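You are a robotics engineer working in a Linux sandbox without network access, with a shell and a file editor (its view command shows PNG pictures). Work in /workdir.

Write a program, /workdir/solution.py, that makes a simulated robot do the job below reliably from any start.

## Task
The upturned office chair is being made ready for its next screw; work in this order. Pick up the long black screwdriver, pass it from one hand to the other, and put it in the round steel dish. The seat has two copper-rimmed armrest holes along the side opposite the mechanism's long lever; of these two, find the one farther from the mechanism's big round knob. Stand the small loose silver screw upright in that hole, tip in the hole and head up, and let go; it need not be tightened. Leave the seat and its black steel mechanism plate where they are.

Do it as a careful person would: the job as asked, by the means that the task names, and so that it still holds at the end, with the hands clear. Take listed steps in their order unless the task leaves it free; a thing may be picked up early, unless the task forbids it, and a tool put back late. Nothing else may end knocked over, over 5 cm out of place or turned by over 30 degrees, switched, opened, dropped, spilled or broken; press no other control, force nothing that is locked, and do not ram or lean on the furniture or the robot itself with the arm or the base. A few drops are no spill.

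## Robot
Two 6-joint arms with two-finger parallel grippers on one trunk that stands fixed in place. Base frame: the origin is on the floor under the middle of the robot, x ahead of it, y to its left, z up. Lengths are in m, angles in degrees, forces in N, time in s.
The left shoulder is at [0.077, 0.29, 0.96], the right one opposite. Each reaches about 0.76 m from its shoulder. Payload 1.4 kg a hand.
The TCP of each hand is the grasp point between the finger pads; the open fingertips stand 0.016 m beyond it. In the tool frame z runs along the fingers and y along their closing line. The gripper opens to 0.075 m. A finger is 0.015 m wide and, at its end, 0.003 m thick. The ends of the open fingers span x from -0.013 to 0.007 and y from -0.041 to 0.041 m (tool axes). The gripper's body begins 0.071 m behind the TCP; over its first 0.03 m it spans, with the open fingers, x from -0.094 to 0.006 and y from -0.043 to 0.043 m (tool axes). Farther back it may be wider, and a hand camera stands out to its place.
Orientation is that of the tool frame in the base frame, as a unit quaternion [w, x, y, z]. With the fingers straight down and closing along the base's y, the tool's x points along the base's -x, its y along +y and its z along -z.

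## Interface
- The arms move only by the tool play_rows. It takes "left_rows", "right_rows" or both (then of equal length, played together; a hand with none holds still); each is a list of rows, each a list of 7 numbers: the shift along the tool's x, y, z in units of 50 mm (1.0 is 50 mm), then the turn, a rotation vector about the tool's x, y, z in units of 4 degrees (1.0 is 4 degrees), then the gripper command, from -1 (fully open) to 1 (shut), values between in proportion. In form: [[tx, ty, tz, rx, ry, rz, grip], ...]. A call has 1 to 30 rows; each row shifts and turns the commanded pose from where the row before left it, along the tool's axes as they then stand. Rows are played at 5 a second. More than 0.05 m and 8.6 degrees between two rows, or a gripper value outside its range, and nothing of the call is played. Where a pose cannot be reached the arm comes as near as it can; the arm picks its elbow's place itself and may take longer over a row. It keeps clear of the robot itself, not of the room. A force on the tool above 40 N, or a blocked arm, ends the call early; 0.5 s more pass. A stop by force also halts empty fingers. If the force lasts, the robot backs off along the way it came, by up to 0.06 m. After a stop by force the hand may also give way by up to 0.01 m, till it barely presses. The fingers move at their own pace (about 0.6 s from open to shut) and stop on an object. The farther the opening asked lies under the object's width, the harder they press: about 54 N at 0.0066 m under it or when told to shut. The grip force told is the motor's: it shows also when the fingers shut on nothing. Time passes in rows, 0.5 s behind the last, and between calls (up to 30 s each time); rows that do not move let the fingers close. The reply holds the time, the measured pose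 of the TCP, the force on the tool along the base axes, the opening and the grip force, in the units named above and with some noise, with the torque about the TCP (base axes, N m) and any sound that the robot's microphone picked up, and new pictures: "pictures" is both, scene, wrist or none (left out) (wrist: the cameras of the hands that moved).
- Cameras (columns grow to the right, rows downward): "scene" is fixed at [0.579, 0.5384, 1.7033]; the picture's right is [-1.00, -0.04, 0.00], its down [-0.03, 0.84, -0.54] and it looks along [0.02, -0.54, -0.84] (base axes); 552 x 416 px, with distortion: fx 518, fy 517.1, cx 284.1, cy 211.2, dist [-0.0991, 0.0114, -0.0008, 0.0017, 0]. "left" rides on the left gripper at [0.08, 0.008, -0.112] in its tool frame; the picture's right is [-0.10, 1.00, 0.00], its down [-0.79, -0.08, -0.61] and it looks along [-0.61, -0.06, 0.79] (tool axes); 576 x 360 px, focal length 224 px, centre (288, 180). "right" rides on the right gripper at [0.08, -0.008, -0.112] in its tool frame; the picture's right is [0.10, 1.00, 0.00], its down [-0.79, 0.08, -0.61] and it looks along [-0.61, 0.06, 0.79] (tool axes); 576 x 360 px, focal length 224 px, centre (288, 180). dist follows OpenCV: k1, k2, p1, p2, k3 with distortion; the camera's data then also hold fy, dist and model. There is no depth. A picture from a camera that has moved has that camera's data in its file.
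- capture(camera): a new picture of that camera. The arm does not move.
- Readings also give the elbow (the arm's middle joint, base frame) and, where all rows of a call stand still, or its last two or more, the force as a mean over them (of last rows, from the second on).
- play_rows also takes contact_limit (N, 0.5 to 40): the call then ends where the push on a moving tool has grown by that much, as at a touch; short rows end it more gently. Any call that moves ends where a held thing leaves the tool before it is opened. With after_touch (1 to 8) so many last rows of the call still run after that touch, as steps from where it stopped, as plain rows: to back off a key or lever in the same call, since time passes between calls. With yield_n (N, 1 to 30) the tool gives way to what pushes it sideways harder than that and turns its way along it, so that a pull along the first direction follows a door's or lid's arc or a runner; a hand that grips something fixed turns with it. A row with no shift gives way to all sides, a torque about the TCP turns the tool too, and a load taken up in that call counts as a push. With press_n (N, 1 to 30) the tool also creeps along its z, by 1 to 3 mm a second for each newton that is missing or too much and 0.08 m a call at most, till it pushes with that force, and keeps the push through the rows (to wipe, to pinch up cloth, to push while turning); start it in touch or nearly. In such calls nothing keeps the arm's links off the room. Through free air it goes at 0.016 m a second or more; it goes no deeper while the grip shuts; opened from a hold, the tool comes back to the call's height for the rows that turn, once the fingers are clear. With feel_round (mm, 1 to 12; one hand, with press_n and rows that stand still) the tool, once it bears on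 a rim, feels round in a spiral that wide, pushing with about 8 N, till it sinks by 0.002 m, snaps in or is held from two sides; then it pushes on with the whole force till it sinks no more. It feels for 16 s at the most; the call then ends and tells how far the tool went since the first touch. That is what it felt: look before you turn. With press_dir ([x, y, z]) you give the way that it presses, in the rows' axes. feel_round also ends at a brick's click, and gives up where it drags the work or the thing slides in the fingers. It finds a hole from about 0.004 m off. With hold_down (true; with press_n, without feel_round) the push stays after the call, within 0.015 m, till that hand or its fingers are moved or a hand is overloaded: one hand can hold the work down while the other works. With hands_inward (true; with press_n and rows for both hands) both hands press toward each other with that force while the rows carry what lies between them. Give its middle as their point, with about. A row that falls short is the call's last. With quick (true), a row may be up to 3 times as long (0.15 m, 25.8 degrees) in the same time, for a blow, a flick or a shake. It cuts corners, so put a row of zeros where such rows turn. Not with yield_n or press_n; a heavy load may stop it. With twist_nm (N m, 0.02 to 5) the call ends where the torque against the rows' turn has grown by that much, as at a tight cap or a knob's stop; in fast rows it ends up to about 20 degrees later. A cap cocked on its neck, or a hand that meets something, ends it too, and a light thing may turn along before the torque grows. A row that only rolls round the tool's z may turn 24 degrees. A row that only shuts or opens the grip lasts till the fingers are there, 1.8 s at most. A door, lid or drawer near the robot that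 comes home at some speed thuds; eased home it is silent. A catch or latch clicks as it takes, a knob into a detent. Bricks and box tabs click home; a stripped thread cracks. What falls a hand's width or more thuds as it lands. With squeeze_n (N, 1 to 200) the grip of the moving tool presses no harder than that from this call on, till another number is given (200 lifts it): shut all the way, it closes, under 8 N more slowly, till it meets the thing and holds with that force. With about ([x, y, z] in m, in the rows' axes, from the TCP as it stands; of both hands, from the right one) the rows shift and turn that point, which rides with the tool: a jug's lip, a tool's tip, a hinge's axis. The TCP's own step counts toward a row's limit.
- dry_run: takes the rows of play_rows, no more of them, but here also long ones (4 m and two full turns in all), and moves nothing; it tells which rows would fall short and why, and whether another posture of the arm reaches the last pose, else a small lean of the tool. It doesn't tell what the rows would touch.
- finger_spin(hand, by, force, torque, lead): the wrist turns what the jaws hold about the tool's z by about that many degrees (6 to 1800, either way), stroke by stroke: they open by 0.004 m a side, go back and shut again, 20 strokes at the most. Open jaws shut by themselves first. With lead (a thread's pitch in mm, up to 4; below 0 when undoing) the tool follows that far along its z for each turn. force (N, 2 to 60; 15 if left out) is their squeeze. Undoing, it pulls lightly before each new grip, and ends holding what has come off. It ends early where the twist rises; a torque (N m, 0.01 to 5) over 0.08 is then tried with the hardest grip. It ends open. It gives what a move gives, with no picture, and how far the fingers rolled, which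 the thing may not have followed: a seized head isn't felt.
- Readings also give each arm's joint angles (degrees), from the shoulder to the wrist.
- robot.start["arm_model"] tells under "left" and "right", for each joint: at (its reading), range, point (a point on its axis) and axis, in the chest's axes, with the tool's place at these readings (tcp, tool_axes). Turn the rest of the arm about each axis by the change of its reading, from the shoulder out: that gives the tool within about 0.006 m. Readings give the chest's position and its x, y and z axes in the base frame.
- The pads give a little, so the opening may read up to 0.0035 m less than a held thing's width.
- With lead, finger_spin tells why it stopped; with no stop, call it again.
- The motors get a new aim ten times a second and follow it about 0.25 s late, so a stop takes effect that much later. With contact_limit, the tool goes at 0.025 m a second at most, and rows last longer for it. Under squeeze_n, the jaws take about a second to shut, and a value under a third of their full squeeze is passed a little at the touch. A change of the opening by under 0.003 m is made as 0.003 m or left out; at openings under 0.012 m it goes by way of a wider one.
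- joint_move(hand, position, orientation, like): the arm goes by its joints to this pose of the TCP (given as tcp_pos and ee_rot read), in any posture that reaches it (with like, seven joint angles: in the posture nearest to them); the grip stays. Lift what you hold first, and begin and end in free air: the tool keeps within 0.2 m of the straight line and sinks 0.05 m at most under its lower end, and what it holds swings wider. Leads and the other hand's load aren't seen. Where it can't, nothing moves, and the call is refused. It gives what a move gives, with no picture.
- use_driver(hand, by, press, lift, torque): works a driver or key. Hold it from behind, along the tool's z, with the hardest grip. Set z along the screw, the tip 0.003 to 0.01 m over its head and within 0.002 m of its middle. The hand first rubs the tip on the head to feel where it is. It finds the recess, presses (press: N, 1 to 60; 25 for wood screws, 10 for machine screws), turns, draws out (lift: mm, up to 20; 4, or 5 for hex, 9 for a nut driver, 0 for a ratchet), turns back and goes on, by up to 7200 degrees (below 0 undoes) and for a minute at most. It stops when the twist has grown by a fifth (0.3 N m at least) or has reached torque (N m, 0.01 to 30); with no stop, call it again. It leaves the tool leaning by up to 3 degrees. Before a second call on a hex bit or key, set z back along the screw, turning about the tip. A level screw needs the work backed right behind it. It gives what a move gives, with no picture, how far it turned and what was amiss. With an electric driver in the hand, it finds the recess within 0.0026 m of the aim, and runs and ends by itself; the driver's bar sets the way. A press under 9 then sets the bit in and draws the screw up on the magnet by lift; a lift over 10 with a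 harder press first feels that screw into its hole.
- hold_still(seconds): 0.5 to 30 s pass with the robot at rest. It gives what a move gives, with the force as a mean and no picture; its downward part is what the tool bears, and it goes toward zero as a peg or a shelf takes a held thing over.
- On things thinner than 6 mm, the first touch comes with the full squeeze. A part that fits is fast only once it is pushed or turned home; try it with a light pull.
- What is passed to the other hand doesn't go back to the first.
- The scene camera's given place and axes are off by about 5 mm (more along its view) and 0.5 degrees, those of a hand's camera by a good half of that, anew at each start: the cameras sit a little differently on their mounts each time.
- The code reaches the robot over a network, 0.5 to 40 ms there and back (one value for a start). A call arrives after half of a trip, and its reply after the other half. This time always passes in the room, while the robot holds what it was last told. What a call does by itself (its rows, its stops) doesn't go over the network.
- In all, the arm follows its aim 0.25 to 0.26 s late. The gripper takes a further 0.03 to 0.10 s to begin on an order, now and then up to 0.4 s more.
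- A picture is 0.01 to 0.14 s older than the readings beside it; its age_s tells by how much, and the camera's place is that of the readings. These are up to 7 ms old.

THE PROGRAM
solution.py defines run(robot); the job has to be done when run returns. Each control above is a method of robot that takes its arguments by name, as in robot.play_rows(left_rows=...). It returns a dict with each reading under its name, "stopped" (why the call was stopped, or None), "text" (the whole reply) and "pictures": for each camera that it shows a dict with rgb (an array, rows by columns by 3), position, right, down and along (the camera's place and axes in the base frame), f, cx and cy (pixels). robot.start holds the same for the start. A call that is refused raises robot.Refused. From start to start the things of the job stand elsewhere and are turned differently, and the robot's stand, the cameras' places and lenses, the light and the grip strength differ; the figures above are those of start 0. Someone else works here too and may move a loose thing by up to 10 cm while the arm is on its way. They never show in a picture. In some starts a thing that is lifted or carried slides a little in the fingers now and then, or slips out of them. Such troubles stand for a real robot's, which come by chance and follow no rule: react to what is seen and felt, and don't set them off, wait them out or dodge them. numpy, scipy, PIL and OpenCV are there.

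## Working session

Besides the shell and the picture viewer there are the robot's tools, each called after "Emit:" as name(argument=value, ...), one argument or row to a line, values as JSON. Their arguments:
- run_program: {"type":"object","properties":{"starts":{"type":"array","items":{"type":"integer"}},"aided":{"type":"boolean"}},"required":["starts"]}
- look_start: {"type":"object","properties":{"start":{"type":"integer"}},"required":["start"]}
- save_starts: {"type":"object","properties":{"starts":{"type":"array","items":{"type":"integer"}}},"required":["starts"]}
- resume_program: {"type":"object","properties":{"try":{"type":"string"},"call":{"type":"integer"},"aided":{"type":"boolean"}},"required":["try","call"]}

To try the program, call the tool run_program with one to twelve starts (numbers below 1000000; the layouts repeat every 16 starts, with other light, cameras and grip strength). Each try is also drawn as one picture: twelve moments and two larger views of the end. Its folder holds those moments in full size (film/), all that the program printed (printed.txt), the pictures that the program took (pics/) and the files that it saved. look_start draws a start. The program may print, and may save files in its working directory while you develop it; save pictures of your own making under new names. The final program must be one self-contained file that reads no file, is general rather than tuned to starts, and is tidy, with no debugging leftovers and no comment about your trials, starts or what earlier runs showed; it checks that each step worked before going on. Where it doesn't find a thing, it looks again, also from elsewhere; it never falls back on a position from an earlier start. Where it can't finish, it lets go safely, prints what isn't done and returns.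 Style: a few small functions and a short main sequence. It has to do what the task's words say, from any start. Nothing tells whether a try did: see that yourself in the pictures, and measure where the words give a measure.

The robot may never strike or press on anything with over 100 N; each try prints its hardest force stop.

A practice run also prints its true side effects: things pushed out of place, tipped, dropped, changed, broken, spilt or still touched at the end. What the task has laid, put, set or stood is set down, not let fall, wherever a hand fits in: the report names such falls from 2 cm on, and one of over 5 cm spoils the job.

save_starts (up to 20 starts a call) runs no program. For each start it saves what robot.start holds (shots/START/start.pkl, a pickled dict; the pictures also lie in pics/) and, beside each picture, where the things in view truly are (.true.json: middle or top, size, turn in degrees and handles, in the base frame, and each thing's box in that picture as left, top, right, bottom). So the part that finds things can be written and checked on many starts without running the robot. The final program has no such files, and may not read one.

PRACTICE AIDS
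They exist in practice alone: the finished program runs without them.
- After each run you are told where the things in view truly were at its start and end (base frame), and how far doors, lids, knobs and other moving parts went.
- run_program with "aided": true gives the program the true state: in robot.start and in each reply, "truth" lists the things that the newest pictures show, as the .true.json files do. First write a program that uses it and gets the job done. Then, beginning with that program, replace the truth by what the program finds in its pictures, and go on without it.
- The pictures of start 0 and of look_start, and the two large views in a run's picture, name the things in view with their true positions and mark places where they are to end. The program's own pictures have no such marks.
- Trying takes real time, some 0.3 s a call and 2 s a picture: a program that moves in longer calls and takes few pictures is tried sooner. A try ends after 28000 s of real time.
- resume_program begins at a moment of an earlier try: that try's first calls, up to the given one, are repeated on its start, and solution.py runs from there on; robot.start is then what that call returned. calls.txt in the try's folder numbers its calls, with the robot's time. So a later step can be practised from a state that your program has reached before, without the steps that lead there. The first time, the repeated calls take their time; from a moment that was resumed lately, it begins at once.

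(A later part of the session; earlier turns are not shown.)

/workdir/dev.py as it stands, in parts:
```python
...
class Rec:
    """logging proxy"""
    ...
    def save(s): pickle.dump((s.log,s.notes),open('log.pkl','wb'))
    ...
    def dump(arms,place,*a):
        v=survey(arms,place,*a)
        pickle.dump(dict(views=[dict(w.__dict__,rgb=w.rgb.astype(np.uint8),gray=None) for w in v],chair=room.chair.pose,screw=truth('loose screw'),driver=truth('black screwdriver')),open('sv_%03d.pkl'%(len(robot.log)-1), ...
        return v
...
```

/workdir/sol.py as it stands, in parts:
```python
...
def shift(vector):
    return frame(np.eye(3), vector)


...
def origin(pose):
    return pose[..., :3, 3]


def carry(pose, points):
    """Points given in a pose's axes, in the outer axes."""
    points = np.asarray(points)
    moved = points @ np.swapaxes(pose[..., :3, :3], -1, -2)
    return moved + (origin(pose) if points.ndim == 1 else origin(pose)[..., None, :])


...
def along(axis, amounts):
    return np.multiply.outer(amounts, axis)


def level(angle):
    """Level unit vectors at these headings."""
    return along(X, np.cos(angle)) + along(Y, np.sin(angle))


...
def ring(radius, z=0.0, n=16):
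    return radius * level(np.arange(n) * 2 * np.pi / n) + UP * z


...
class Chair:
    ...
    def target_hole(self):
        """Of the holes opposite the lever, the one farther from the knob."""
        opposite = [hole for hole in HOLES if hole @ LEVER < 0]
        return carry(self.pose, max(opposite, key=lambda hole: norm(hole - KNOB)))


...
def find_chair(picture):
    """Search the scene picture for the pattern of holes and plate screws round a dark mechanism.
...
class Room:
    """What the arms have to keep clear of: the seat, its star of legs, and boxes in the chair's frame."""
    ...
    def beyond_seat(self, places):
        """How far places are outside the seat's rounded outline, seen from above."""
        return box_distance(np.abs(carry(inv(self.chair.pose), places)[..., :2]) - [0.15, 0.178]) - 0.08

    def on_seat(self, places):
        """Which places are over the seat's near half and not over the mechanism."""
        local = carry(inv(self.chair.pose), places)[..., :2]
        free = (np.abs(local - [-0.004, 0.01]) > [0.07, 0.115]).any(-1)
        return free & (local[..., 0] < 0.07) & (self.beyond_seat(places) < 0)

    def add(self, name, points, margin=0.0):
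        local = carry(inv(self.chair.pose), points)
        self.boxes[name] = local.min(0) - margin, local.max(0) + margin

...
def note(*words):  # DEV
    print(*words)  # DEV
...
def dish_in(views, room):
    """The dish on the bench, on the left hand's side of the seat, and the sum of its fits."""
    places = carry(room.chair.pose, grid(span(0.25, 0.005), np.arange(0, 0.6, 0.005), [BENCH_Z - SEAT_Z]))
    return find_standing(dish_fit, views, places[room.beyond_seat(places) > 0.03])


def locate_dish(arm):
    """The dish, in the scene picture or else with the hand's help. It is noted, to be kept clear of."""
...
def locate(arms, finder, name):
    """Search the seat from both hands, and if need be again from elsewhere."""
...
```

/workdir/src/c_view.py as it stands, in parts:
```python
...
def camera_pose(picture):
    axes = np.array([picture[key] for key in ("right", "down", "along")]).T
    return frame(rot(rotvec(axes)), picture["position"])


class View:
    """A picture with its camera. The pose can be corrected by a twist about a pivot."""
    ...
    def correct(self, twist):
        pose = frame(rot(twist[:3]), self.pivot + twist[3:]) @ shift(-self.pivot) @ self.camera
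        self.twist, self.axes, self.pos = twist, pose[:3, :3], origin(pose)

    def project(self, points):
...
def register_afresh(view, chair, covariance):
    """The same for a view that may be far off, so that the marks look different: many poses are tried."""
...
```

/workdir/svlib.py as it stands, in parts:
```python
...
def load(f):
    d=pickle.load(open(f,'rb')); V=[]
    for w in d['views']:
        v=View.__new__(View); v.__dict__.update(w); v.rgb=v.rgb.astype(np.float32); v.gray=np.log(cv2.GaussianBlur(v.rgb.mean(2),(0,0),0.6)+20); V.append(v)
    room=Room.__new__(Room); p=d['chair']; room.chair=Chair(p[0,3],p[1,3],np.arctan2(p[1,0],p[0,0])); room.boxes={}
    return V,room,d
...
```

```bash
cd /workdir && cp solution.py solution_040.py && for d in runs/040_*; do echo "== $d: $(cat $d/printed.txt | head -3)"; grep -ci "left the tool\|stopped\|slip" $d/calls.txt; done; ls runs/040_start235; head -30 runs/040_start235/calls.txt | cut -c1-200
```

```text
== runs/040_start234: 
0
== runs/040_start235: 
0
== runs/040_start236: 
0
== runs/040_start237: 
0
== runs/040_start238: 
0
== runs/040_start239: 
0
== runs/040_start241: 
0
== runs/040_start242: 
0
== runs/040_start243: 
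0
== runs/040_start244: 
0
== runs/040_start245: 
0
== runs/040_start246: 
0
calls.txt
film
film.png
pics
printed.txt
solution.py
1 5.4 s play_rows
2 6.1 s play_rows
3 11.3 s play_rows
4 12.0 s play_rows
5 12.1 s capture
6 12.5 s capture
7 18.7 s play_rows
8 19.4 s play_rows
9 35.2 s play_rows
10 39.7 s play_rows
11 40.4 s play_rows
12 51.2 s play_rows
13 51.2 s capture
14 60.6 s play_rows
15 61.3 s play_rows
16 62.0 s play_rows
17 63.4 s play_rows
18 64.1 s play_rows
19 65.3 s play_rows
20 66.7 s play_rows
21 69.0 s play_rows
22 70.3 s play_rows
23 71.4 s play_rows
24 73.0 s play_rows
25 73.0 s capture
26 78.8 s play_rows
27 80.0 s play_rows
28 80.7 s play_rows
29 80.7 s capture
30 87.2 s play_rows
```

View /workdir/runs/040_start235/film.png

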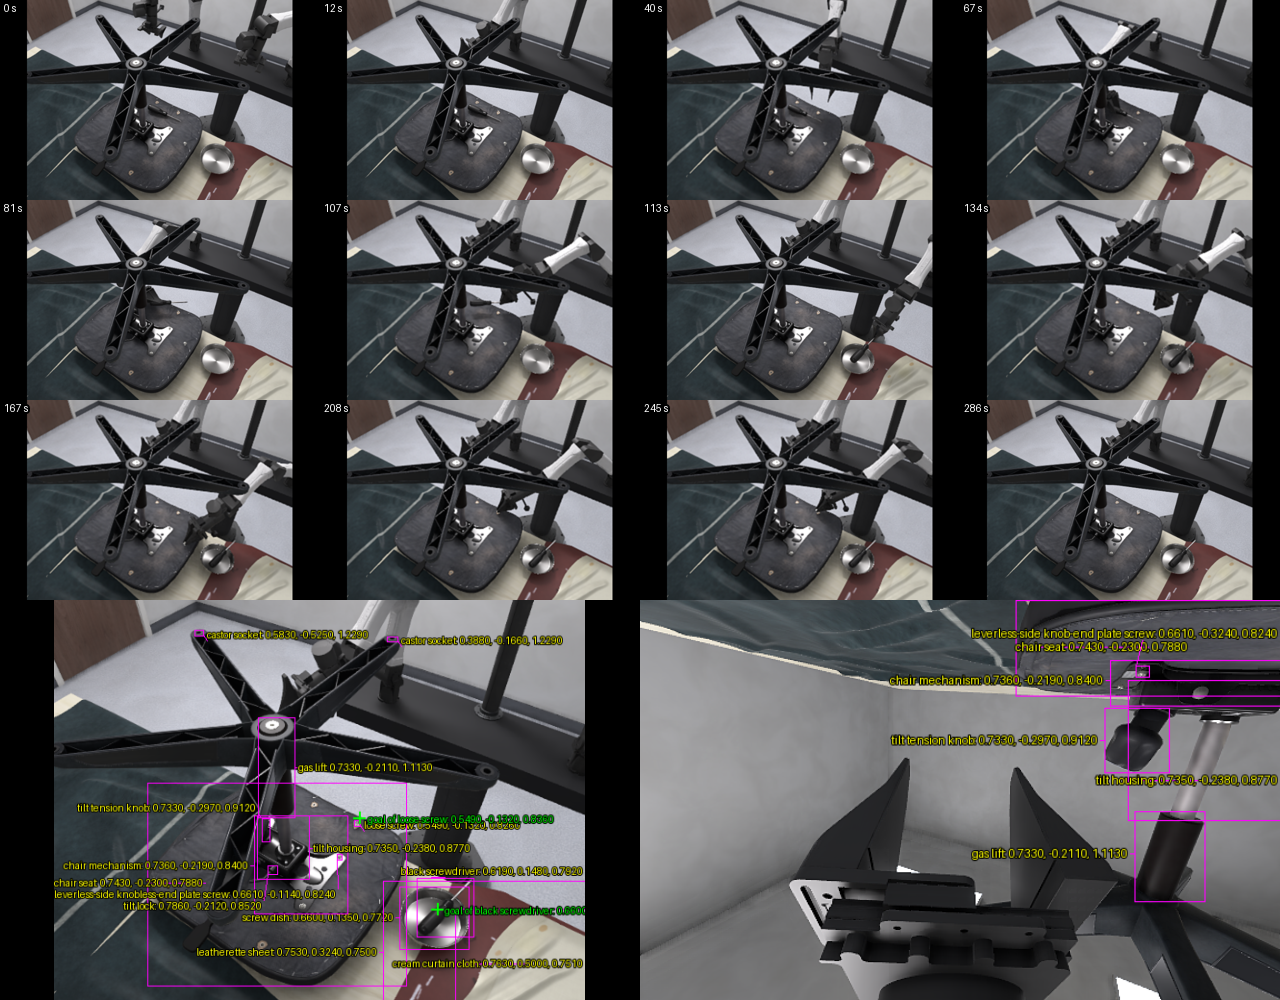

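```bash
cd /workdir && ls runs/040_start235/pics | tail -12 && cat > ends.py <<'EOF'
import sys,glob,json,cv2,numpy as np,sol
# close-ups of the end: the last left and right hand pictures round the hole, the last scene picture round the dish
def pic(f):
    j=json.load(open(f[:-4]+'.json')); j['rgb']=cv2.imread(f)[:,:,::-1].copy(); return j
rows=[]
for d in sorted(sum([glob.glob(f'runs/{p}*') for p in sys.argv[1:]],[])):
    P=lambda s:sorted(glob.glob(f'{d}/pics/*_{s}.png'))
    first=pic(P('scene')[0]); chair,tw=sol.find_chair(first)
    hole=chair.target_hole(); tiles=[]
    for s in 'left','right':
        p=pic(P(s)[-1]); v=sol.View(p,sol.camera_pose(p)[:3,3])
        sol.register_afresh(v,chair,np.diag([0.06]*3+[0.015]*3)**2)
        c=v.project(hole+sol.UP*0.008)
        im=cv2.getRectSubPix((255*(v.rgb/255)**0.7).astype(np.uint8),(44,44),tuple(map(float,c)))
        tiles.append(cv2.resize(im,(150,150),interpolation=cv2.INTER_CUBIC)[::-1,::-1])
    p=pic(P('scene')[-1]); v=sol.View(p,sol.origin(chair.pose)); v.correct(tw)
    class R: pass
    r=R(); r.chair=chair; r.beyond_seat=lambda x:sol.Room.beyond_seat(r,x)
    v0=sol.View(pic(P('scene')[1]),sol.origin(chair.pose)); v0.correct(tw)
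    dish=sol.dish_in([v0],r)[0]
    im=cv2.getRectSubPix(p['rgb'],(130,130),tuple(map(float,v.project(sol.origin(dish)+sol.UP*0.03))))
    tiles.append(cv2.resize(im,(150,150),interpolation=cv2.INTER_CUBIC))
    t=np.hstack(tiles).copy(); cv2.putText(t,d.split('start')[1],(3,14),0,0.5,(255,255,0)); rows.append(t)
while len(rows)%3: rows.append(rows[0]*0)
cv2.imwrite('viz/m.png',np.vstack([np.hstack(rows[i:i+3]) for i in range(0,len(rows),3)])[:,:,::-1])
EOF
python3 -c "
import json,glob;print(json.load(open(sorted(glob.glob('/workdir/runs/040_start235/pics/*left.json'))[-1])))"; time python3 ends.py 040
```

```text
097_left.json
097_left.png
099_left.json
099_left.png
102_left.json
102_left.png
179_left.json
179_left.png
183_right.json
183_right.png
185_scene.json
185_scene.png
{'position': [0.469, 0.0612, 0.9319], 'right': [0.82, 0.5672, 0.0758], 'down': [0.006, -0.1412, 0.99], 'along': [0.5722, -0.8114, -0.1192], 'f': 223.5, 'cx': 288.0, 'cy': 180.0, 'age_s': 0.044}
real	3m23.810s
user	3m21.576s
sys	0m1.032s
```

View /workdir/viz/m.png

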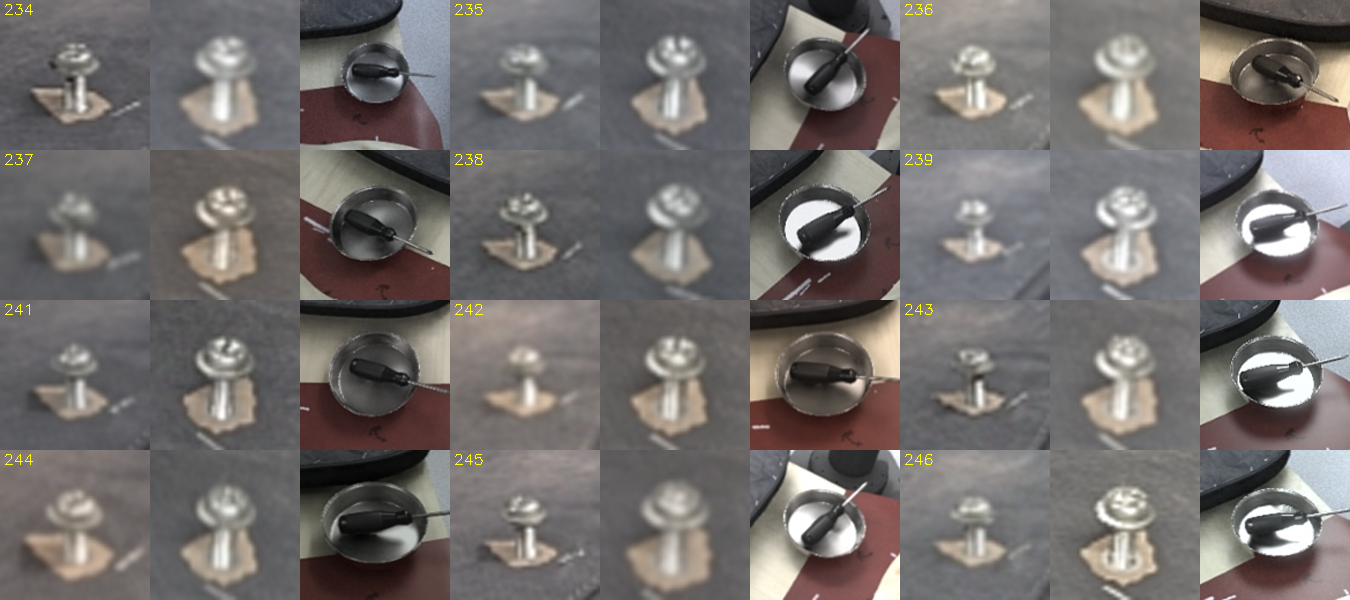

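```bash
cd /workdir && cat > devstale.py <<'EOF'
import sys,shutil; sys.path.insert(0,'/workdir')
import dev, sol, numpy as np
# dev only: the first sighting of each thing is made stale by 2 to 10 cm
def run(robot):
    shutil.copy('/workdir/sol.py','sol.py')
    rng=np.random.default_rng(int(robot.start['pictures']['scene']['rgb'].sum())%100000)
    done=set(); locate,locate_dish=sol.locate,sol.locate_dish
    def off(): return rng.uniform(0.015,0.1)*sol.level(rng.uniform(0,6.28))
    def stale(arms,finder,name):
        pose=locate(arms,finder,name); room=arms[0].room
        if name in done: return pose
        done.add(name)
        for _ in range(500):
            d=off(); p=sol.shift(d)@pose
            pts=sol.carry(p,sol.along(sol.X,np.linspace(0,0.186,6))) if name=='screwdriver' else sol.origin(p)[None]
            if all(room.on_seat(pts+e).all() for e in sol.ring(0.02,n=4)):
                sol.note('STALE',name,d*1000)
                if name=='screw': room.add("screw", sol.carry(p, [[0, 0, 0], sol.X * sol.SCREW_LENGTH]), sol.FLANGE_WIDTH / 2)
                return p
        return pose
    def stale_dish(arm):
        pose=locate_dish(arm)
        if 'dish' in done or not arm.part: return pose
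        done.add('dish')
        for _ in range(500):
            d=off(); p=sol.shift(d)@pose
            if arm.room.beyond_seat(sol.origin(p))>0.08 and sol.carry(sol.inv(arm.room.chair.pose),sol.origin(p))[0]>-0.16:
                sol.note('STALE dish',d*1000)
                arm.room.add("dish", sol.origin(p) + np.r_[sol.ring(0.07), sol.ring(0.07, sol.DISH_HEIGHT)]); arm.room.dish=p
                return p
        return pose
    sol.locate,sol.locate_dish=stale,stale_dish
    robot=dev.Rec(robot)
    try: sol.run(robot)
    finally: robot.save()
EOF
cp devstale.py solution.py
```

```text
(no output)
```

Emit:
run_program(
  starts=[247,248,249,250,251,252],
  aided=true,
)

```text
start 247: the program ran to its end; ended at 330 s after 139 calls; force stops 0; side effects: black screwdriver was let fall 3 cm into its place; picture: runs/041_start247/film.png
truly, at the start (base frame, m): black screwdriver middle [0.601, -0.23, 0.831], turned -84.0 degrees; screw dish middle [0.65, 0.07, 0.772], turned -90.0 degrees; loose screw middle [0.66, -0.079, 0.83], turned -141.0 degrees; chair seat middle [0.743, -0.28, 0.788], turned -90.0 degrees; chair mechanism middle [0.736, -0.269, 0.84], turned -90.0 degrees; leverless-side knobless-end plate screw middle [0.661, -0.164, 0.824], turned 90.0 degrees
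truly, at the end (base frame, m): black screwdriver middle [0.666, 0.159, 0.762], turned -4.0 degrees; screw dish middle [0.649, 0.068, 0.772], turned -90.0 degrees; loose screw middle [0.549, -0.182, 0.826], turned -121.0 degrees; chair seat middle [0.743, -0.28, 0.788], turned -90.0 degrees; chair mechanism middle [0.736, -0.269, 0.84], turned -90.0 degrees; leverless-side knob-end plate screw middle [0.661, -0.374, 0.824], turned 90.0 degrees; tilt tension knob middle [0.733, -0.347, 0.912], turned to 720.0 degrees (shut 0.0, open 1800.0); tilt housing middle [0.735, -0.288, 0.877], turned to -0.0 degrees (shut 0.0, open 12.0); cream curtain cloth middle [0.763, 0.45, 0.751], its own corners [[0.501, 0.65, 0.714], [0.494, 0.279, 0.744], [1.019, 0.29, 0.751], [1.043, 0.654, 0.75]], 99% lying open; leverless-side knobless-end plate screw middle [0.661, -0.164, 0.824], turned 90.0 degrees; gas lift middle [0.733, -0.261, 1.113], slid to 0.07 (shut 0.0, open 0.1); leatherette sheet middle [0.753, 0.274, 0.75], its own corners [[0.482, 0.45, 0.738], [0.529, 0.082, 0.751], [1.01, 0.092, 0.75], [1.03, 0.47, 0.75]], 100% lying open; tilt lock middle [0.786, -0.262, 0.852], slid to 0.0 (shut 0.0, open 0.012); star base middle [0.733, -0.261, 1.191], turned to 40.0 degrees (shut 0.0, open 360.0)
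truly, parts that move: tilt tension knob turns from 0 (shut) to 1800 (open) degrees: 720 at the start, 720 to 720 on the way, 720 at the end; tilt housing turns from 0 (shut) to 12 (open) degrees: -0 at the start, -0 to -0 on the way, -0 at the end; gas lift slides from 0 (shut) to 100 (open) mm: 70 at the start, 70 to 70 on the way, 70 at the end; tilt lock slides from 0 (shut) to 12 (open) mm: 0 at the start, 0 to 0 on the way, 0 at the end; star base turns from 0 (shut) to 360 (open) degrees: 40 at the start, 40 to 40 on the way, 40 at the end; castor socket turns from 0 (shut) to 360 (open) degrees: -0 at the start, -0 to -0 on the way, -0 at the end; height lever turns from 0 (shut) to 7 (open) degrees: -0 at the start, -0 to -0 on the way, -0 at the end

start 248: the program ran to its end; ended at 323 s after 146 calls; force stops 0; side effects: none; picture: runs/041_start248/film.png
truly, at the start (base frame, m): black screwdriver middle [0.601, -0.13, 0.831], turned -84.0 degrees; screw dish middle [0.598, 0.183, 0.772], turned -172.0 degrees; loose screw middle [0.695, 0.016, 0.83], turned 56.0 degrees; chair seat middle [0.743, -0.18, 0.788], turned -90.0 degrees; chair mechanism middle [0.736, -0.169, 0.84], turned -90.0 degrees; castor socket middle [0.388, -0.116, 1.229], turned to -0.0 degrees (shut 0.0, open 360.0); castor socket middle [0.67, 0.181, 1.229], turned to -0.0 degrees (shut 0.0, open 360.0)
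truly, at the end (base frame, m): black screwdriver middle [0.558, 0.188, 0.792], turned -12.0 degrees; screw dish middle [0.599, 0.183, 0.772], turned -172.0 degrees; loose screw middle [0.549, -0.082, 0.826], turned 142.0 degrees; chair seat middle [0.743, -0.18, 0.788], turned -90.0 degrees; chair mechanism middle [0.736, -0.169, 0.84], turned -90.0 degrees; leverless-side knob-end plate screw middle [0.661, -0.274, 0.824], turned 90.0 degrees; tilt tension knob middle [0.733, -0.247, 0.912], turned to 720.0 degrees (shut 0.0, open 1800.0); leatherette sheet middle [0.753, 0.374, 0.75], its own corners [[0.482, 0.55, 0.738], [0.529, 0.182, 0.75], [1.01, 0.192, 0.75], [1.03, 0.57, 0.75]], 100% lying open; cream curtain cloth middle [0.763, 0.55, 0.751], its own corners [[0.5, 0.75, 0.714], [0.494, 0.378, 0.744], [1.019, 0.39, 0.751], [1.043, 0.754, 0.75]], 99% lying open; tilt housing middle [0.735, -0.188, 0.877], turned to -0.0 degrees (shut 0.0, open 12.0); castor socket middle [0.388, -0.116, 1.229], turned to -0.0 degrees (shut 0.0, open 360.0); lever-side knob-end plate screw middle [0.811, -0.274, 0.818], turned -91.0 degrees
truly, parts that move: castor socket turns from 0 (shut) to 360 (open) degrees: -0 at the start, -0 to -0 on the way, -0 at the end; castor socket turns from 0 (shut) to 360 (open) degrees: -0 at the start, -0 to -0 on the way, -0 at the end; tilt tension knob turns from 0 (shut) to 1800 (open) degrees: 720 at the start, 720 to 720 on the way, 720 at the end; tilt housing turns from 0 (shut) to 12 (open) degrees: -0 at the start, -0 to -0 on the way, -0 at the end; castor socket turns from 0 (shut) to 360 (open) degrees: -0 at the start, -0 to -0 on the way, -0 at the end; tilt lock slides from 0 (shut) to 12 (open) mm: 0 at the start, 0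 to 0 on the way, 0 at the end; gas lift slides from 0 (shut) to 100 (open) mm: 70 at the start, 70 to 70 on the way, 70 at the end; star base turns from 0 (shut) to 360 (open) degrees: 40 at the start, 40 to 40 on the way, 40 at the end

start 249: the program ran to its end; ended at 342 s after 155 calls; force stops 0; side effects: none; picture: runs/041_start249/film.png
truly, at the start (base frame, m): black screwdriver middle [0.601, -0.13, 0.831], turned -84.0 degrees; screw dish middle [0.65, 0.17, 0.772], turned -90.0 degrees; loose screw middle [0.59, -0.01, 0.83], turned -90.0 degrees; chair seat middle [0.743, -0.18, 0.788], turned -90.0 degrees; chair mechanism middle [0.736, -0.169, 0.84], turned -90.0 degrees; castor socket middle [0.388, -0.116, 1.229], turned to -0.0 degrees (shut 0.0, open 360.0); castor socket middle [0.67, 0.181, 1.229], turned to -0.0 degrees (shut 0.0, open 360.0)
truly, at the end (base frame, m): black screwdriver middle [0.611, 0.178, 0.791], turned -13.0 degrees; screw dish middle [0.65, 0.17, 0.772], turned -90.0 degrees; loose screw middle [0.549, -0.082, 0.826], turned -97.0 degrees; chair seat middle [0.743, -0.18, 0.788], turned -90.0 degrees; chair mechanism middle [0.736, -0.169, 0.84], turned -90.0 degrees; leverless-side knob-end plate screw middle [0.661, -0.274, 0.824], turned 90.0 degrees; tilt tension knob middle [0.733, -0.247, 0.912], turned to 720.0 degrees (shut 0.0, open 1800.0); leatherette sheet middle [0.753, 0.374, 0.75], its own corners [[0.482, 0.55, 0.738], [0.529, 0.182, 0.751], [1.01, 0.192, 0.75], [1.03, 0.57, 0.75]], 100% lying open; cream curtain cloth middle [0.763, 0.55, 0.751], its own corners [[0.501, 0.75, 0.714], [0.494, 0.379, 0.744], [1.019, 0.39, 0.751], [1.043, 0.754, 0.75]], 99% lying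 open; tilt housing middle [0.735, -0.188, 0.877], turned to -0.0 degrees (shut 0.0, open 12.0); castor socket middle [0.388, -0.116, 1.229], turned to -0.0 degrees (shut 0.0, open 360.0); lever-side knob-end plate screw middle [0.811, -0.274, 0.818], turned -91.0 degrees
truly, parts that move: castor socket turns from 0 (shut) to 360 (open) degrees: -0 at the start, -0 to -0 on the way, -0 at the end; castor socket turns from 0 (shut) to 360 (open) degrees: -0 at the start, -0 to -0 on the way, -0 at the end; tilt tension knob turns from 0 (shut) to 1800 (open) degrees: 720 at the start, 720 to 720 on the way, 720 at the end; tilt housing turns from 0 (shut) to 12 (open) degrees: -0 at the start, -0 to -0 on the way, -0 at the end; castor socket turns from 0 (shut) to 360 (open) degrees: -0 at the start, -0 to -0 on the way, -0 at the end; tilt lock slides from 0 (shut) to 12 (open) mm: 0 at the start, 0 to 0 on the way, 0 at the end; gas lift slides from 0 (shut) to 100 (open) mm: 70 at the start, 70 to 70 on the way, 70 at the end; star base turns from 0 (shut) to 360 (open) degrees: 40 at the start, 40 to 40 on the way, 40 at the end

start 250: the program ran to its end; ended at 325 s after 146 calls; force stops 0; side effects: none; picture: runs/041_start250/film.png
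truly, at the start (base frame, m): black screwdriver middle [0.651, -0.18, 0.831], turned -84.0 degrees; screw dish middle [0.654, 0.133, 0.772], turned -7.0 degrees; loose screw middle [0.595, -0.182, 0.83], turned -50.0 degrees; chair seat middle [0.793, -0.23, 0.788], turned -90.0 degrees; chair mechanism middle [0.786, -0.219, 0.84], turned -90.0 degrees; castor socket middle [0.438, -0.166, 1.229], turned to -0.0 degrees (shut 0.0, open 360.0); leverless-side knobless-end plate screw middle [0.711, -0.114, 0.824], turned 90.0 degrees
truly, at the end (base frame, m): black screwdriver middle [0.62, 0.141, 0.791], turned -16.0 degrees; screw dish middle [0.654, 0.132, 0.772], turned -7.0 degrees; loose screw middle [0.599, -0.132, 0.826], turned -50.0 degrees; chair seat middle [0.793, -0.23, 0.788], turned -90.0 degrees; chair mechanism middle [0.786, -0.219, 0.84], turned -90.0 degrees; leverless-side knob-end plate screw middle [0.711, -0.324, 0.824], turned 90.0 degrees; tilt tension knob middle [0.783, -0.297, 0.912], turned to 720.0 degrees (shut 0.0, open 1800.0); castor socket middle [0.438, -0.166, 1.229], turned to -0.0 degrees (shut 0.0, open 360.0); tilt housing middle [0.785, -0.238, 0.877], turned to -0.0 degrees (shut 0.0, open 12.0); cream curtain cloth middle [0.813, 0.5, 0.751], its own corners [[0.551, 0.7, 0.714], [0.544, 0.329, 0.744], [1.069, 0.34, 0.751], [1.094, 0.704, 0.75]], 99% lying open; leatherette sheet middle [0.803, 0.324, 0.75], its own corners [[0.531, 0.5, 0.738], [0.579, 0.132, 0.751], [1.06, 0.142, 0.75], [1.08, 0.52, 0.75]], 100% lying open; leverless-side knobless-end plate screw middle [0.711, -0.114, 0.824], turned 90.0 degrees
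truly, parts that move: castor socket turns from 0 (shut) to 360 (open) degrees: -0 at the start, -0 to -0 on the way, -0 at the end; tilt tension knob turns from 0 (shut) to 1800 (open) degrees: 720 at the start, 720 to 720 on the way, 720 at the end; tilt housing turns from 0 (shut) to 12 (open) degrees: -0 at the start, -0 to -0 on the way, -0 at the end; tilt lock slides from 0 (shut) to 12 (open) mm: 0 at the start, 0 to 0 on the way, 0 at the end; gas lift slides from 0 (shut) to 100 (open) mm: 70 at the start, 69.9 to 70 on the way, 69.9 at the end; castor socket turns from 0 (shut) to 360 (open) degrees: -0 at the start, -0 to -0 on the way, -0 at the end; castor socket turns from 0 (shut) to 360 (open) degrees: -0 at the start, -0 to -0 on the way, -0 at the end; star base turns from 0 (shut) to 360 (open) degrees: 40 at the start, 40 to 40 on the way, 40 at the end

start 251: the program ran to its end; ended at 322 s after 146 calls; force stops 0; side effects: none; picture: runs/041_start251/film.png
truly, at the start (base frame, m): black screwdriver middle [0.601, -0.18, 0.831], turned -84.0 degrees; screw dish middle [0.66, 0.135, 0.772], turned -105.0 degrees; loose screw middle [0.695, -0.012, 0.83], turned -51.0 degrees; chair seat middle [0.743, -0.23, 0.788], turned -90.0 degrees; chair mechanism middle [0.736, -0.219, 0.84], turned -90.0 degrees; castor socket middle [0.388, -0.166, 1.229], turned to -0.0 degrees (shut 0.0, open 360.0); castor socket middle [0.67, 0.131, 1.229], turned to -0.0 degrees (shut 0.0, open 360.0)
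truly, at the end (base frame, m): black screwdriver middle [0.623, 0.14, 0.791], turned -17.0 degrees; screw dish middle [0.66, 0.135, 0.772], turned -105.0 degrees; loose screw middle [0.549, -0.132, 0.826], turned -56.0 degrees; chair seat middle [0.743, -0.23, 0.788], turned -90.0 degrees; chair mechanism middle [0.736, -0.219, 0.84], turned -90.0 degrees; leverless-side knob-end plate screw middle [0.661, -0.324, 0.824], turned 90.0 degrees; tilt tension knob middle [0.733, -0.297, 0.912], turned to 720.0 degrees (shut 0.0, open 1800.0); tilt housing middle [0.735, -0.238, 0.877], turned to -0.0 degrees (shut 0.0, open 12.0); cream curtain cloth middle [0.763, 0.5, 0.751], its own corners [[0.501, 0.7, 0.714], [0.494, 0.329, 0.744], [1.019, 0.34, 0.751], [1.043, 0.704, 0.75]], 99% lying open; leatherette sheet middle [0.753, 0.324, 0.75], its own corners [[0.482, 0.5, 0.738], [0.529, 0.132, 0.751], [1.01, 0.142, 0.75], [1.03, 0.52, 0.75]], 100% lying open; castor socket middle [0.388, -0.166, 1.229], turned to -0.0 degrees (shut 0.0, open 360.0); leverless-side knobless-end plate screw middle [0.661, -0.114, 0.824], turned 90.0 degrees; gas lift middle [0.733, -0.211, 1.113], slid to 0.07 (shut 0.0, open 0.1); tilt lock middle [0.786, -0.212, 0.852], slid to 0.0 (shut 0.0, open 0.012)
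truly, parts that move: castor socket turns from 0 (shut) to 360 (open) degrees: -0 at the start, -0 to -0 on the way, -0 at the end; castor socket turns from 0 (shut) to 360 (open) degrees: -0 at the start, -0 to -0 on the way, -0 at the end; tilt tension knob turns from 0 (shut) to 1800 (open) degrees: 720 at the start, 720 to 720 on the way, 720 at the end; tilt housing turns from 0 (shut) to 12 (open) degrees: -0 at the start, -0 to -0 on the way, -0 at the end; gas lift slides from 0 (shut) to 100 (open) mm: 70 at the start, 70 to 70 on the way, 70 at the end; tilt lock slides from 0 (shut) to 12 (open) mm: 0 at the start, 0 to 0 on the way, 0 at the end; castor socket turns from 0 (shut) to 360 (open) degrees: -0 at the start, -0 to -0 on the way, -0 at the end; star base turns from 0 (shut) to 360 (open) degrees: 40 at the start, 40 to 40 on the way, 40 at the end

start 252: the program ran to its end; ended at 331 s after 140 calls; force stops 0; side effects: none; picture: runs/041_start252/film.png
truly, at the start (base frame, m): black screwdriver middle [0.601, -0.23, 0.831], turned -84.0 degrees; screw dish middle [0.657, 0.07, 0.772], turned -5.0 degrees; loose screw middle [0.666, -0.117, 0.83], turned -56.0 degrees; chair seat middle [0.743, -0.28, 0.788], turned -90.0 degrees; chair mechanism middle [0.736, -0.269, 0.84], turned -90.0 degrees
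truly, at the end (base frame, m): black screwdriver middle [0.618, 0.081, 0.791], turned -23.0 degrees; screw dish middle [0.658, 0.071, 0.772], turned -5.0 degrees; loose screw middle [0.55, -0.182, 0.826], turned -17.0 degrees; chair seat middle [0.743, -0.28, 0.788], turned -90.0 degrees; chair mechanism middle [0.736, -0.269, 0.84], turned -90.0 degrees; leverless-side knob-end plate screw middle [0.661, -0.374, 0.824], turned 90.0 degrees; tilt tension knob middle [0.733, -0.347, 0.912], turned to 720.0 degrees (shut 0.0, open 1800.0); tilt housing middle [0.735, -0.288, 0.877], turned to -0.0 degrees (shut 0.0, open 12.0); cream curtain cloth middle [0.763, 0.45, 0.751], its own corners [[0.501, 0.65, 0.714], [0.494, 0.279, 0.744], [1.019, 0.29, 0.751], [1.043, 0.655, 0.75]], 99% lying open; leverless-side knobless-end plate screw middle [0.661, -0.164, 0.824], turned 90.0 degrees; gas lift middle [0.733, -0.261, 1.113], slid to 0.07 (shut 0.0, open 0.1); leatherette sheet middle [0.753, 0.274, 0.75], its own corners [[0.482, 0.45, 0.738], [0.529, 0.082, 0.751], [1.01, 0.092, 0.75], [1.03, 0.47, 0.75]], 100% lying open; tilt lock middle [0.786, -0.262, 0.852], slid to 0.0 (shut 0.0, open 0.012)
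truly, parts that move: tilt tension knob turns from 0 (shut) to 1800 (open) degrees: 720 at the start, 720 to 720 on the way, 720 at the end; tilt housing turns from 0 (shut) to 12 (open) degrees: -0 at the start, -0 to -0 on the way, -0 at the end; tilt lock slides from 0 (shut) to 12 (open) mm: 0 at the start, 0 to 0 on the way, 0 at the end; gas lift slides from 0 (shut) to 100 (open) mm: 70 at the start, 70 to 70 on the way, 70 at the end; star base turns from 0 (shut) to 360 (open) degrees: 40 at the start, 40 to 40 on the way, 40 at the end; castor socket turns from 0 (shut) to 360 (open) degrees: -0 at the start, -0 to -0 on the way, -0 at the end; height lever turns from 0 (shut) to 7 (open) degrees: -0 at the start, -0 to -0 on the way, -0 at the end
```

```bash
cd /workdir && cp solution_040.py solution.py && cat runs/041_start247/notes.txt | cut -c1-170; for s in 248 249 250 251 252; do echo == $s; grep -A4 STALE runs/041_start$s/notes.txt | grep -v "plan\|pick spin\|standing" | cut -c1-150; done
```

```text
[0] right TIGHT [-21.4 -15.   -8.6  -2.    5.9  15.   24.9  29.6  28.7  29.3  31.2  34.6  39.2  35.4  35.4  21.   16.5  28.1  46.3  59.4  59.3  59.9  61.4  63.7  66.9  72
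[2] right mount [-3.   1.7 -1.2] [0.97, 0.94]
[4] left mount [ 2.5 -1.1 -1. ] [0.99, 0.97]
[5] dish 0.75 0 err [4.  0.7 0. ] tilt 1
[13] standing 1.08 err [-0.4 -1.   0.3] tilt 0
[13] driver 0.41 [0.85, 0.84, 0.56] err [-2.4  2.9 -0.2] tilt 5
[13] STALE screwdriver [ 5.4 57.9  0. ]
[13] pick spin -18 lean -35 merit -1.37
[16] refit 0.30 err [-3.4 58.2 -0.2] tilt 5
[16] FAILED the screwdriver is no longer where it was
[28] standing 1.07 err [-0.2 -1.1  0.3] tilt 0
[28] driver 0.48 [0.91, 0.84, 0.57] err [-1.4  3.9 -0.2] tilt 5
[28] pick spin -20 lean -30 merit -1.35
[31] refit 0.71 err [-0.   1.7 -0.2] tilt 5
[33] refit 0.68 err [ 0.6 -0.8 -0.2] tilt 5
[39] gripped 0.0329 off [ 3.1  2.9 -1.5] elbow 44
[41] in hand [51.5  0.  -7.6]
[42] dish 0.76 0 err [1.5 0.5 0. ] tilt 1
[42] handover [-0.156, 0.057, 0.061] [125.  -0. -67.  -1.] [-0.]
[45] gauged 0.62 24 [50.   0.  -6.8] err [ 1.9 -2.  -1.4] tilt 46
[47] for taker 0.70 elbow 74 err [ 2.8 -1.9 -1.8] tilt 46
[49] for taker 0.74 elbow 73 err [ 2.6 -2.  -1.6] tilt 46
[55] taker width 0.005 [ 3.3 -0.1  0.2]
[60] dish 0.73 0 err [ 5.  -0.4  0. ] tilt 1
[60] STALE dish [63.2 69.2  0. ]
[64] below 0.62 0 err [63.5 72.6  0. ] tilt 1 err [-0.6  1.7 -5.5] tilt 48
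[73] laid 0.73
[80] standing 1.06 err [-1.  -0.8  0.3] tilt 0
[80] screw -2.49 1.06 0.04 [83, 32] err [-1.  -0.8  0.3] tilt 0
[80] STALE screw [38.9 -9.3  0. ]
[80] stands 0 lean 0 [148.7  92.4   0. ]
[80] plan right merit [-2.47, -0.78] tilt 52
[83] refit 0.19 11 err [ 39.7 -10.6   0.3] tilt 0
[83] FAILED the screw is no longer where it was
[86] right TIGHT [-13.   -7.5  -4.8  -2.1   0.7   4.1   8.   12.3  17.1  22.4  27.1  32.   37.1  42.4  42.4  31.5  22.2  17.   17.   22.5  23.5  25.5  29.8  36.1  44.1  5
[94] standing 1.07 err [-0.4 -0.5  0.3] tilt 0
[94] screw -1.87 1.07 0.07 [76, 30] err [-0.4 -0.5  0.3] tilt 0
[94] stands 0 lean 0 [110.4 102.    0. ]
[94] plan right merit [-0.52, -0.39] tilt 50
[97] refit 0.98 27 err [ 0.1 -0.5  0.3] tilt 0
[100] refit 0.91 22 err [ 0.1 -0.8  0.4] tilt 0
[105] gripped 0.0115 off [ 0.8 -1.  -0.4] elbow 57
[109] held 0.67 [10.9  0.7 20.1] [ 0.   0.3 -0.9]
[111] over 36 err [-0.8  0.3 -0.2] tilt 2
[113] over 21 err [-1.2 -0.5 -0.3] tilt 2
[121] rim -0.3
[129] in [-1.3 -0.7 -5. ] [-2.  -0.6 -5.4]
[129] lean 0.7 err [-1.  -1.1 -1.1] tilt 0
[139] standing -0.32 err [13.5  2.3  4.3] tilt 0
[139] screw 0.75 -0.32 -0.30 [37, 76] err [ 1.3 -0.  -0.2] tilt 0
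[139] stands 0 lean 0 [ 0.6 -0.  -4.5]
== 248
[13] STALE screwdriver [-27.2  -8.5  -0. ]
[16] refit 0.23 err [-29.1  -6.5  -0.2] tilt 5
[16] FAILED the screwdriver is no longer where it was
[19] right TIGHT [-0.5  1.5  3.5  5.7  7.9 10.2 12.6 15.  17.6 20.2 22.9 25.7 28.5 31.4 31.4 27.  27.4 30.5 31.3 32.6 35.8 43.9 57.2 70.7 78.7 91.5 99
--
[58] STALE dish [13.8 46.9  0. ]
[62] below 0.49 6 err [-1.7 46.2  0. ] tilt 1 err [-0.2  1.2 -0.6] tilt 45
[63] FAILED the dish is no longer where it was
[64] dish 0.84 0 err [-1.4  2.1  0. ] tilt 1
[68] below 1.28 13 err [0.  2.7 0. ] tilt 1 err [ 2.   3.6 -1.1] tilt 46
--
[83] STALE screw [ 30.  -47.2   0. ]
[83] stands 0 lean 0 [174.7  51.7   0. ]
[86] refit 0.11 0 err [ 31.2 -49.5   0.3] tilt 0
[86] FAILED the screw is no longer where it was
== 249
[13] STALE screwdriver [  4.1 -45.5   0. ]
[16] refit 0.41 err [  3.1 -36.8  -0.2] tilt 5
[16] FAILED the screwdriver is no longer where it was
--
[58] STALE dish [-34.7  65.9   0. ]
[62] below 0.60 7 err [-56.4  59.7   0. ] tilt 1 err [ 3.9  1.3 -1.7] tilt 40
[63] FAILED the dish is no longer where it was
[64] dish 0.74 0 err [ 2.8 -1.   0. ] tilt 1
[68] below 1.27 9 err [ 1.3 -0.5  0. ] tilt 1 err [ 3.9  0.3 -1.4] tilt 41
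--
[83] STALE screw [-20.2 -35.4  -0. ]
[83] stands 0 lean 0 [19.2 36.8  0. ]
[85] refit 0.11 74 err [-16.6 -34.    0.3] tilt 0
[85] FAILED the screw is no longer where it was
== 250
[13] STALE screwdriver [ 23.5 -50.1   0. ]
[15] refit 0.38 err [ 20.6 -55.7  -0.2] tilt 5
[15] FAILED the screwdriver is no longer where it was
[18] right TIGHT [-16.7 -14.1 -11.5  -8.9  -6.1  -3.3  -0.4   2.6   5.7   8.8  12.1  15.4  18.8  22.3  22.3  23.6  29.   34.1  42.7  50.9  50.   50.6 
--
[58] STALE dish [ 12.5 -12.8   0. ]
[62] below 1.41 16 err [0.9 0.1 0. ] tilt 1 err [-1.6  2.4 -1.6] tilt 30
[71] laid 0.54
[78] screw -1.54 1.08 -0.22 [71, 36] err [-0.   0.1  0.3] tilt 0
[78] STALE screw [21.6 47.8  0. ]
[78] stands 0 lean 0 [16.9 -2.1  0. ]
[80] refit 0.18 50 err [24.  49.7  0.3] tilt 0
[80] FAILED the screw is no longer where it was
== 251
[13] STALE screwdriver [17.9 -5.   0. ]
[16] refit 0.39 err [ 12.9 -11.1  -0.2] tilt 5
[16] FAILED the screwdriver is no longer where it was
[19] right TIGHT [ -9.5  -4.8   1.5   9.7  19.6  30.8  30.   24.7  39.6  67.1  75.4  70.   65.9  66.1  66.1  74.5  83.7  93.1 102.6  99.7  97.9  86.  
--
[59] STALE dish [-51.6 -25.7  -0. ]
[63] below 0.47 17 err [-51.7 -34.5   0. ] tilt 1 err [-0.8  0.9 -1. ] tilt 63
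[64] FAILED the dish is no longer where it was
[65] dish 0.64 0 err [ 1.5 -2.3  0. ] tilt 1
[69] below 1.10 11 err [ 0.6 -2.3  0. ] tilt 1 err [-0.1 -0.6 -0.9] tilt 64
--
[84] STALE screw [-51.7 -71.5  -0. ]
[84] stands 0 lean 0 [92.8 48.2  0. ]
[87] refit 0.20 17 err [-50.6 -74.4   0.3] tilt 0
[87] FAILED the screw is no longer where it was
== 252
[13] STALE screwdriver [-50.6 -67.6  -0. ]
[16] refit 0.19 err [-50.1 -65.   -0.2] tilt 5
[16] FAILED the screwdriver is no longer where it was
--
[59] STALE dish [ 8.  50.9  0. ]
[63] below 0.35 7 err [24.5 60.5  0. ] tilt 1 err [ 2.1 -0.1 -2.4] tilt 64
[64] FAILED the dish is no longer where it was
[65] dish 0.73 0 err [1.3 2.  0. ] tilt 1
[69] below 1.38 17 err [ 1.  -0.7  0. ] tilt 1 err [ 2.1  0.4 -2.9] tilt 65
--
[84] STALE screw [ -2.  -17.7  -0. ]
[84] stands 0 lean 0 [113.9  48.7   0. ]
[87] refit 0.32 40 err [-0.4 -9.5  0.3] tilt 0
[87] FAILED the screw is no longer where it was
```

```bash
cd /workdir && python3 margins.py 034 035 036 037 038 039; ls runs | cut -c1-3 | uniq -c | tail -12; cat replay3.py; ls gd ho | head -20; df -h /workdir | tail -1
```

```text
mount         n 96 med  0.96  low 0.91(039:230) 0.92(034:166) 0.92(035:178) 0.92(035:179)
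dish          n203 med  0.75  low 0.38(034:171) 0.42(035:177) 0.44(038:225) 0.47(035:180)
driver        n 84 med  0.62  low -0.30(038:189) -0.24(036:164) -0.24(038:189) -0.20(036:164)
refit_driver  n113 med  0.66  low 0.18(035:181) 0.18(035:181) 0.19(035:181) 0.20(035:181)
gauged        n131 med  0.40  low 0.23(037:207) 0.24(035:180) 0.25(037:207) 0.26(035:176)
taker         n 94 med  0.69  low 0.42(038:225) 0.45(038:225) 0.59(034:156) 0.60(039:232)
laid          n 54 med  0.78  low 0.41(039:229) 0.42(039:227) 0.42(039:230) 0.45(039:228)
screw         n 87 med  0.94  low -0.06(036:140) 0.01(036:140) 0.05(036:140) 0.10(036:161)
screwgap      n 87 med  1.01  low 0.11(036:140) 0.18(036:140) 0.21(036:140) 0.27(036:140)
plan          n 62 med -0.47  low -100.09(036:181) -100.09(036:181) -100.08(036:181) -100.06(036:161)
refit_screw   n102 med  0.94  low 0.56(036:140) 0.66(036:140) 0.68(037:187) 0.69(036:140)
held          n 43 med  0.62  low 0.52(036:140) 0.55(036:140) 0.55(037:186) 0.57(039:232)
-lean         n 42 med -0.70  low -8.70(039:233) -2.00(038:207) -2.00(039:227) -2.00(039:230)
-truelean     n 42 med -0.00  low -0.00(034:154) -0.00(034:156) -0.00(034:166) -0.00(034:167)
-seenlean     n 24 med -0.00  low -4.00(037:218) -2.00(037:213) -1.00(037:184) -0.00(036:140)
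below         n 13 med  1.28  low 0.64(038:189) 0.96(038:221) 0.98(038:225) 1.00(038:207)
      2 030
      4 031
      3 032
      5 033
      7 034
     12 035
      4 036
     12 037
      6 038
      7 039
     12 040
      6 041
# replay2.py run...: replays logs with the run's own sol.py; dumps the left hand's gauges
import sys,pickle,glob,os,numpy as np,importlib.util
class Done(Exception): pass
class Fake:
    class Refused(Exception): pass
    def __init__(s,log): s.log_=log; s.i=0; s.start=log[0][2]; s.views=[]
    def hook(s,room): s.room=room
    def __getattr__(s,n):
        def call(**k):
            s.i+=1
            if s.i>=len(s.log_) or s.log_[s.i][0]!=n: raise Done((s.i,n))
            return s.log_[s.i][2]
        return call
for run in sys.argv[1:]:
    run=run.split('/')[-1]
    spec=importlib.util.spec_from_file_location('s',f'runs/{run}/sol.py'); sol=importlib.util.module_from_spec(spec); spec.loader.exec_module(sol)
    def truth(f,name):
        for n,k,o in f.log_[:f.i+1][::-1]:
            T={t['name']:t for t in o.get('truth') or []}
            if name in T:
                c=np.array([t for t in f.start['truth'] if t['name']=='chair seat'][0]['centre']); c[2]=sol.SEAT_Z
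                return sol.carry(f.room.chair.pose,np.array(T[name]['centre'])-c),T[name].get('tilt')
    sol.note=lambda *w: None
    f=Fake(pickle.load(open(f'runs/{run}/log.pkl','rb'))[0]); gauge=sol.gauge_driver; first=[]
    refit=sol.refit; arms=[]; ho=sol.hand_over
    def h2(g,t): arms[:]=[g,t]; return ho(g,t)
    def r2(fit,views,pose,*a):
        r=refit(fit,views,pose,*a)
        if len(views)==3:
            g,t=arms
            pickle.dump(dict(views=[dict(w.__dict__,rgb=w.rgb.astype(np.uint8),gray=None) for w in views],chair=g.room.chair.pose,prior=pose,after=r[0],giver=g.pose(),held=g.held,taker=t.pose(),
               balls=[a.balls(a.q) for a in arms],driver=truth(f,'black screwdriver')),open(f'ho/{run}_{f.i:03d}.pkl','wb'))
        return r
    sol.refit=r2; sol.hand_over=h2
    def stop(*a): raise Done('ok')
    sol.stow_driver=stop
    try: sol.run(f); print(run,'end',f.i,len(f.log_))
    except Done as d: print(run,d,flush=True)
gd:
034_start154_028.pkl
034_start154_044.pkl
034_start154_049.pkl
034_start156_030.pkl
034_start156_045.pkl
034_start156_050.pkl
034_start166_029.pkl
034_start166_045.pkl
034_start166_050.pkl
034_start167_050.pkl
034_start167_066.pkl
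034_start167_071.pkl
034_start168_033.pkl
034_start168_048.pkl
034_start168_053.pkl
034_start170_053.pkl
034_start170_066.pkl
034_start170_071.pkl
034_start171_030.pkl
/dev/vda        252G  7.9G   74G  10% /
```

```bash
cd /workdir && cat > replay4.py <<'EOF'
# replays logs up to the look down at the dish, and prints the best dish anywhere against the truth
import sys,pickle,glob,os,numpy as np,importlib.util
np.set_printoptions(precision=1,suppress=True)
class Done(Exception): pass
class Fake:
    class Refused(Exception): pass
    def __init__(s,log): s.log_=log; s.i=0; s.start=log[0][2]; s.views=[]
    def hook(s,room): s.room=room
    def __getattr__(s,n):
        def call(**k):
            s.i+=1
            if s.i>=len(s.log_) or s.log_[s.i][0]!=n: raise Done((s.i,n))
            return s.log_[s.i][2]
        return call
os.makedirs('dv',exist_ok=True)
for run in sys.argv[1:]:
    run=run.split('/')[-1]
    spec=importlib.util.spec_from_file_location('s',f'runs/{run}/sol.py'); sol=importlib.util.module_from_spec(spec); spec.loader.exec_module(sol)
    sol.note=lambda *w: None
    f=Fake(pickle.load(open(f'runs/{run}/log.pkl','rb'))[0])
    T={t['name']:t for t in f.start['truth']}
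    fs=sol.find_standing; lay=sol.lay_in_dish; inside=[]
    def l2(arm): inside.append(arm); return lay(arm)
    def f2(fit,views,places):
        r=fs(fit,views,places)
        if inside and fit.__name__=='dish_fit' and len(places)<200 and len(views)==2:
            c=np.array(T['chair seat']['centre']); c[2]=sol.SEAT_Z
            true=sol.carry(f.room.chair.pose,np.array(T['screw dish']['centre'])-c)-sol.UP*0.022
            pickle.dump(dict(views=[dict(w.__dict__,rgb=w.rgb.astype(np.uint8)) for w in views],chair=f.room.chair.pose,true=true),open(f'dv/{run}_{f.i:03d}.pkl','wb'))
            print(run,f.i,'local %.2f'%r[1],(sol.origin(r[0])-true)*1000,flush=True)
            raise Done('ok')
        return r
    sol.find_standing=f2; sol.lay_in_dish=l2
    try: sol.run(f); print(run,'end',f.i,len(f.log_))
    except Done as d:
        if str(d)!='ok': print(run,d,flush=True)
EOF
(timeout 570 python3 replay4.py runs/038_* runs/039_start22* > r4a.txt 2>&1 &) ; timeout 570 python3 replay4.py runs/039_start23* runs/041* > r4b.txt 2>&1; sleep 5; cat r4a.txt r4b.txt
```

```text
038_start189 69 local 0.64 [-4.1  1.7  0. ]
038_start207 43 local 1.00 [-2.9  2.3  0. ]
038_start221 45 local 0.96 [ 1.4 -2.5  0. ]
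038_start222 47 local 1.07 [-0.4  2.8  0. ]
038_start223 70 local 1.36 [ 0.7 -0.2  0. ]
039_start230 49 local 1.25 [-0.2 -1.2  0. ]
039_start231 47 local 1.33 [-1.9  2.5  0. ]
039_start232 46 local 1.28 [ 2.3 -1.4  0. ]
039_start233 76 local 1.36 [ 0.3 -1.2  0. ]
041_start247 (28, 'play_rows')
Traceback (most recent call last):
  File "/workdir/replay4.py", line 34, in <module>
    try: sol.run(f); print(run,'end',f.i,len(f.log_))
         ~~~~~~~^^^
  File "/workdir/runs/041_start248/sol.py", line 1434, in run
    persist(steps[0], arms)
    ~~~~~~~^^^^^^^^^^^^^^^^
  File "/workdir/runs/041_start248/sol.py", line 1408, in persist
    return step(*arms)
  File "/workdir/runs/041_start248/sol.py", line 1370, in pass_driver
    pick_driver(right, locate((left, right), driver_in, DRIVER.name))
    ~~~~~~~~~~~^^^^^^^^^^^^^^^^^^^^^^^^^^^^^^^^^^^^^^^^^^^^^^^^^^^^^^
  File "/workdir/runs/041_start248/sol.py", line 1048, in pick_driver
    driver, fit = refit(driver_fit, [arm.look()], driver, shift(carry(driver, X * 0.09)), [4, 4, 0, 0, 0, 2])
                                     ~~~~~~~~^^
  File "/workdir/runs/041_start248/sol.py", line 691, in look
    picture = self.picture()
  File "/workdir/runs/041_start248/sol.py", line 687, in picture
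    return self.play([self.aim_q], pictures="wrist")["pictures"][self.side]
           ~~~~~~~~~~~~~~~~~~~~~~~~~~~~~~~~~~~~~~~~~~~~~~~~~~~~~^^^^^^^^^^^
KeyError: 'right'
```

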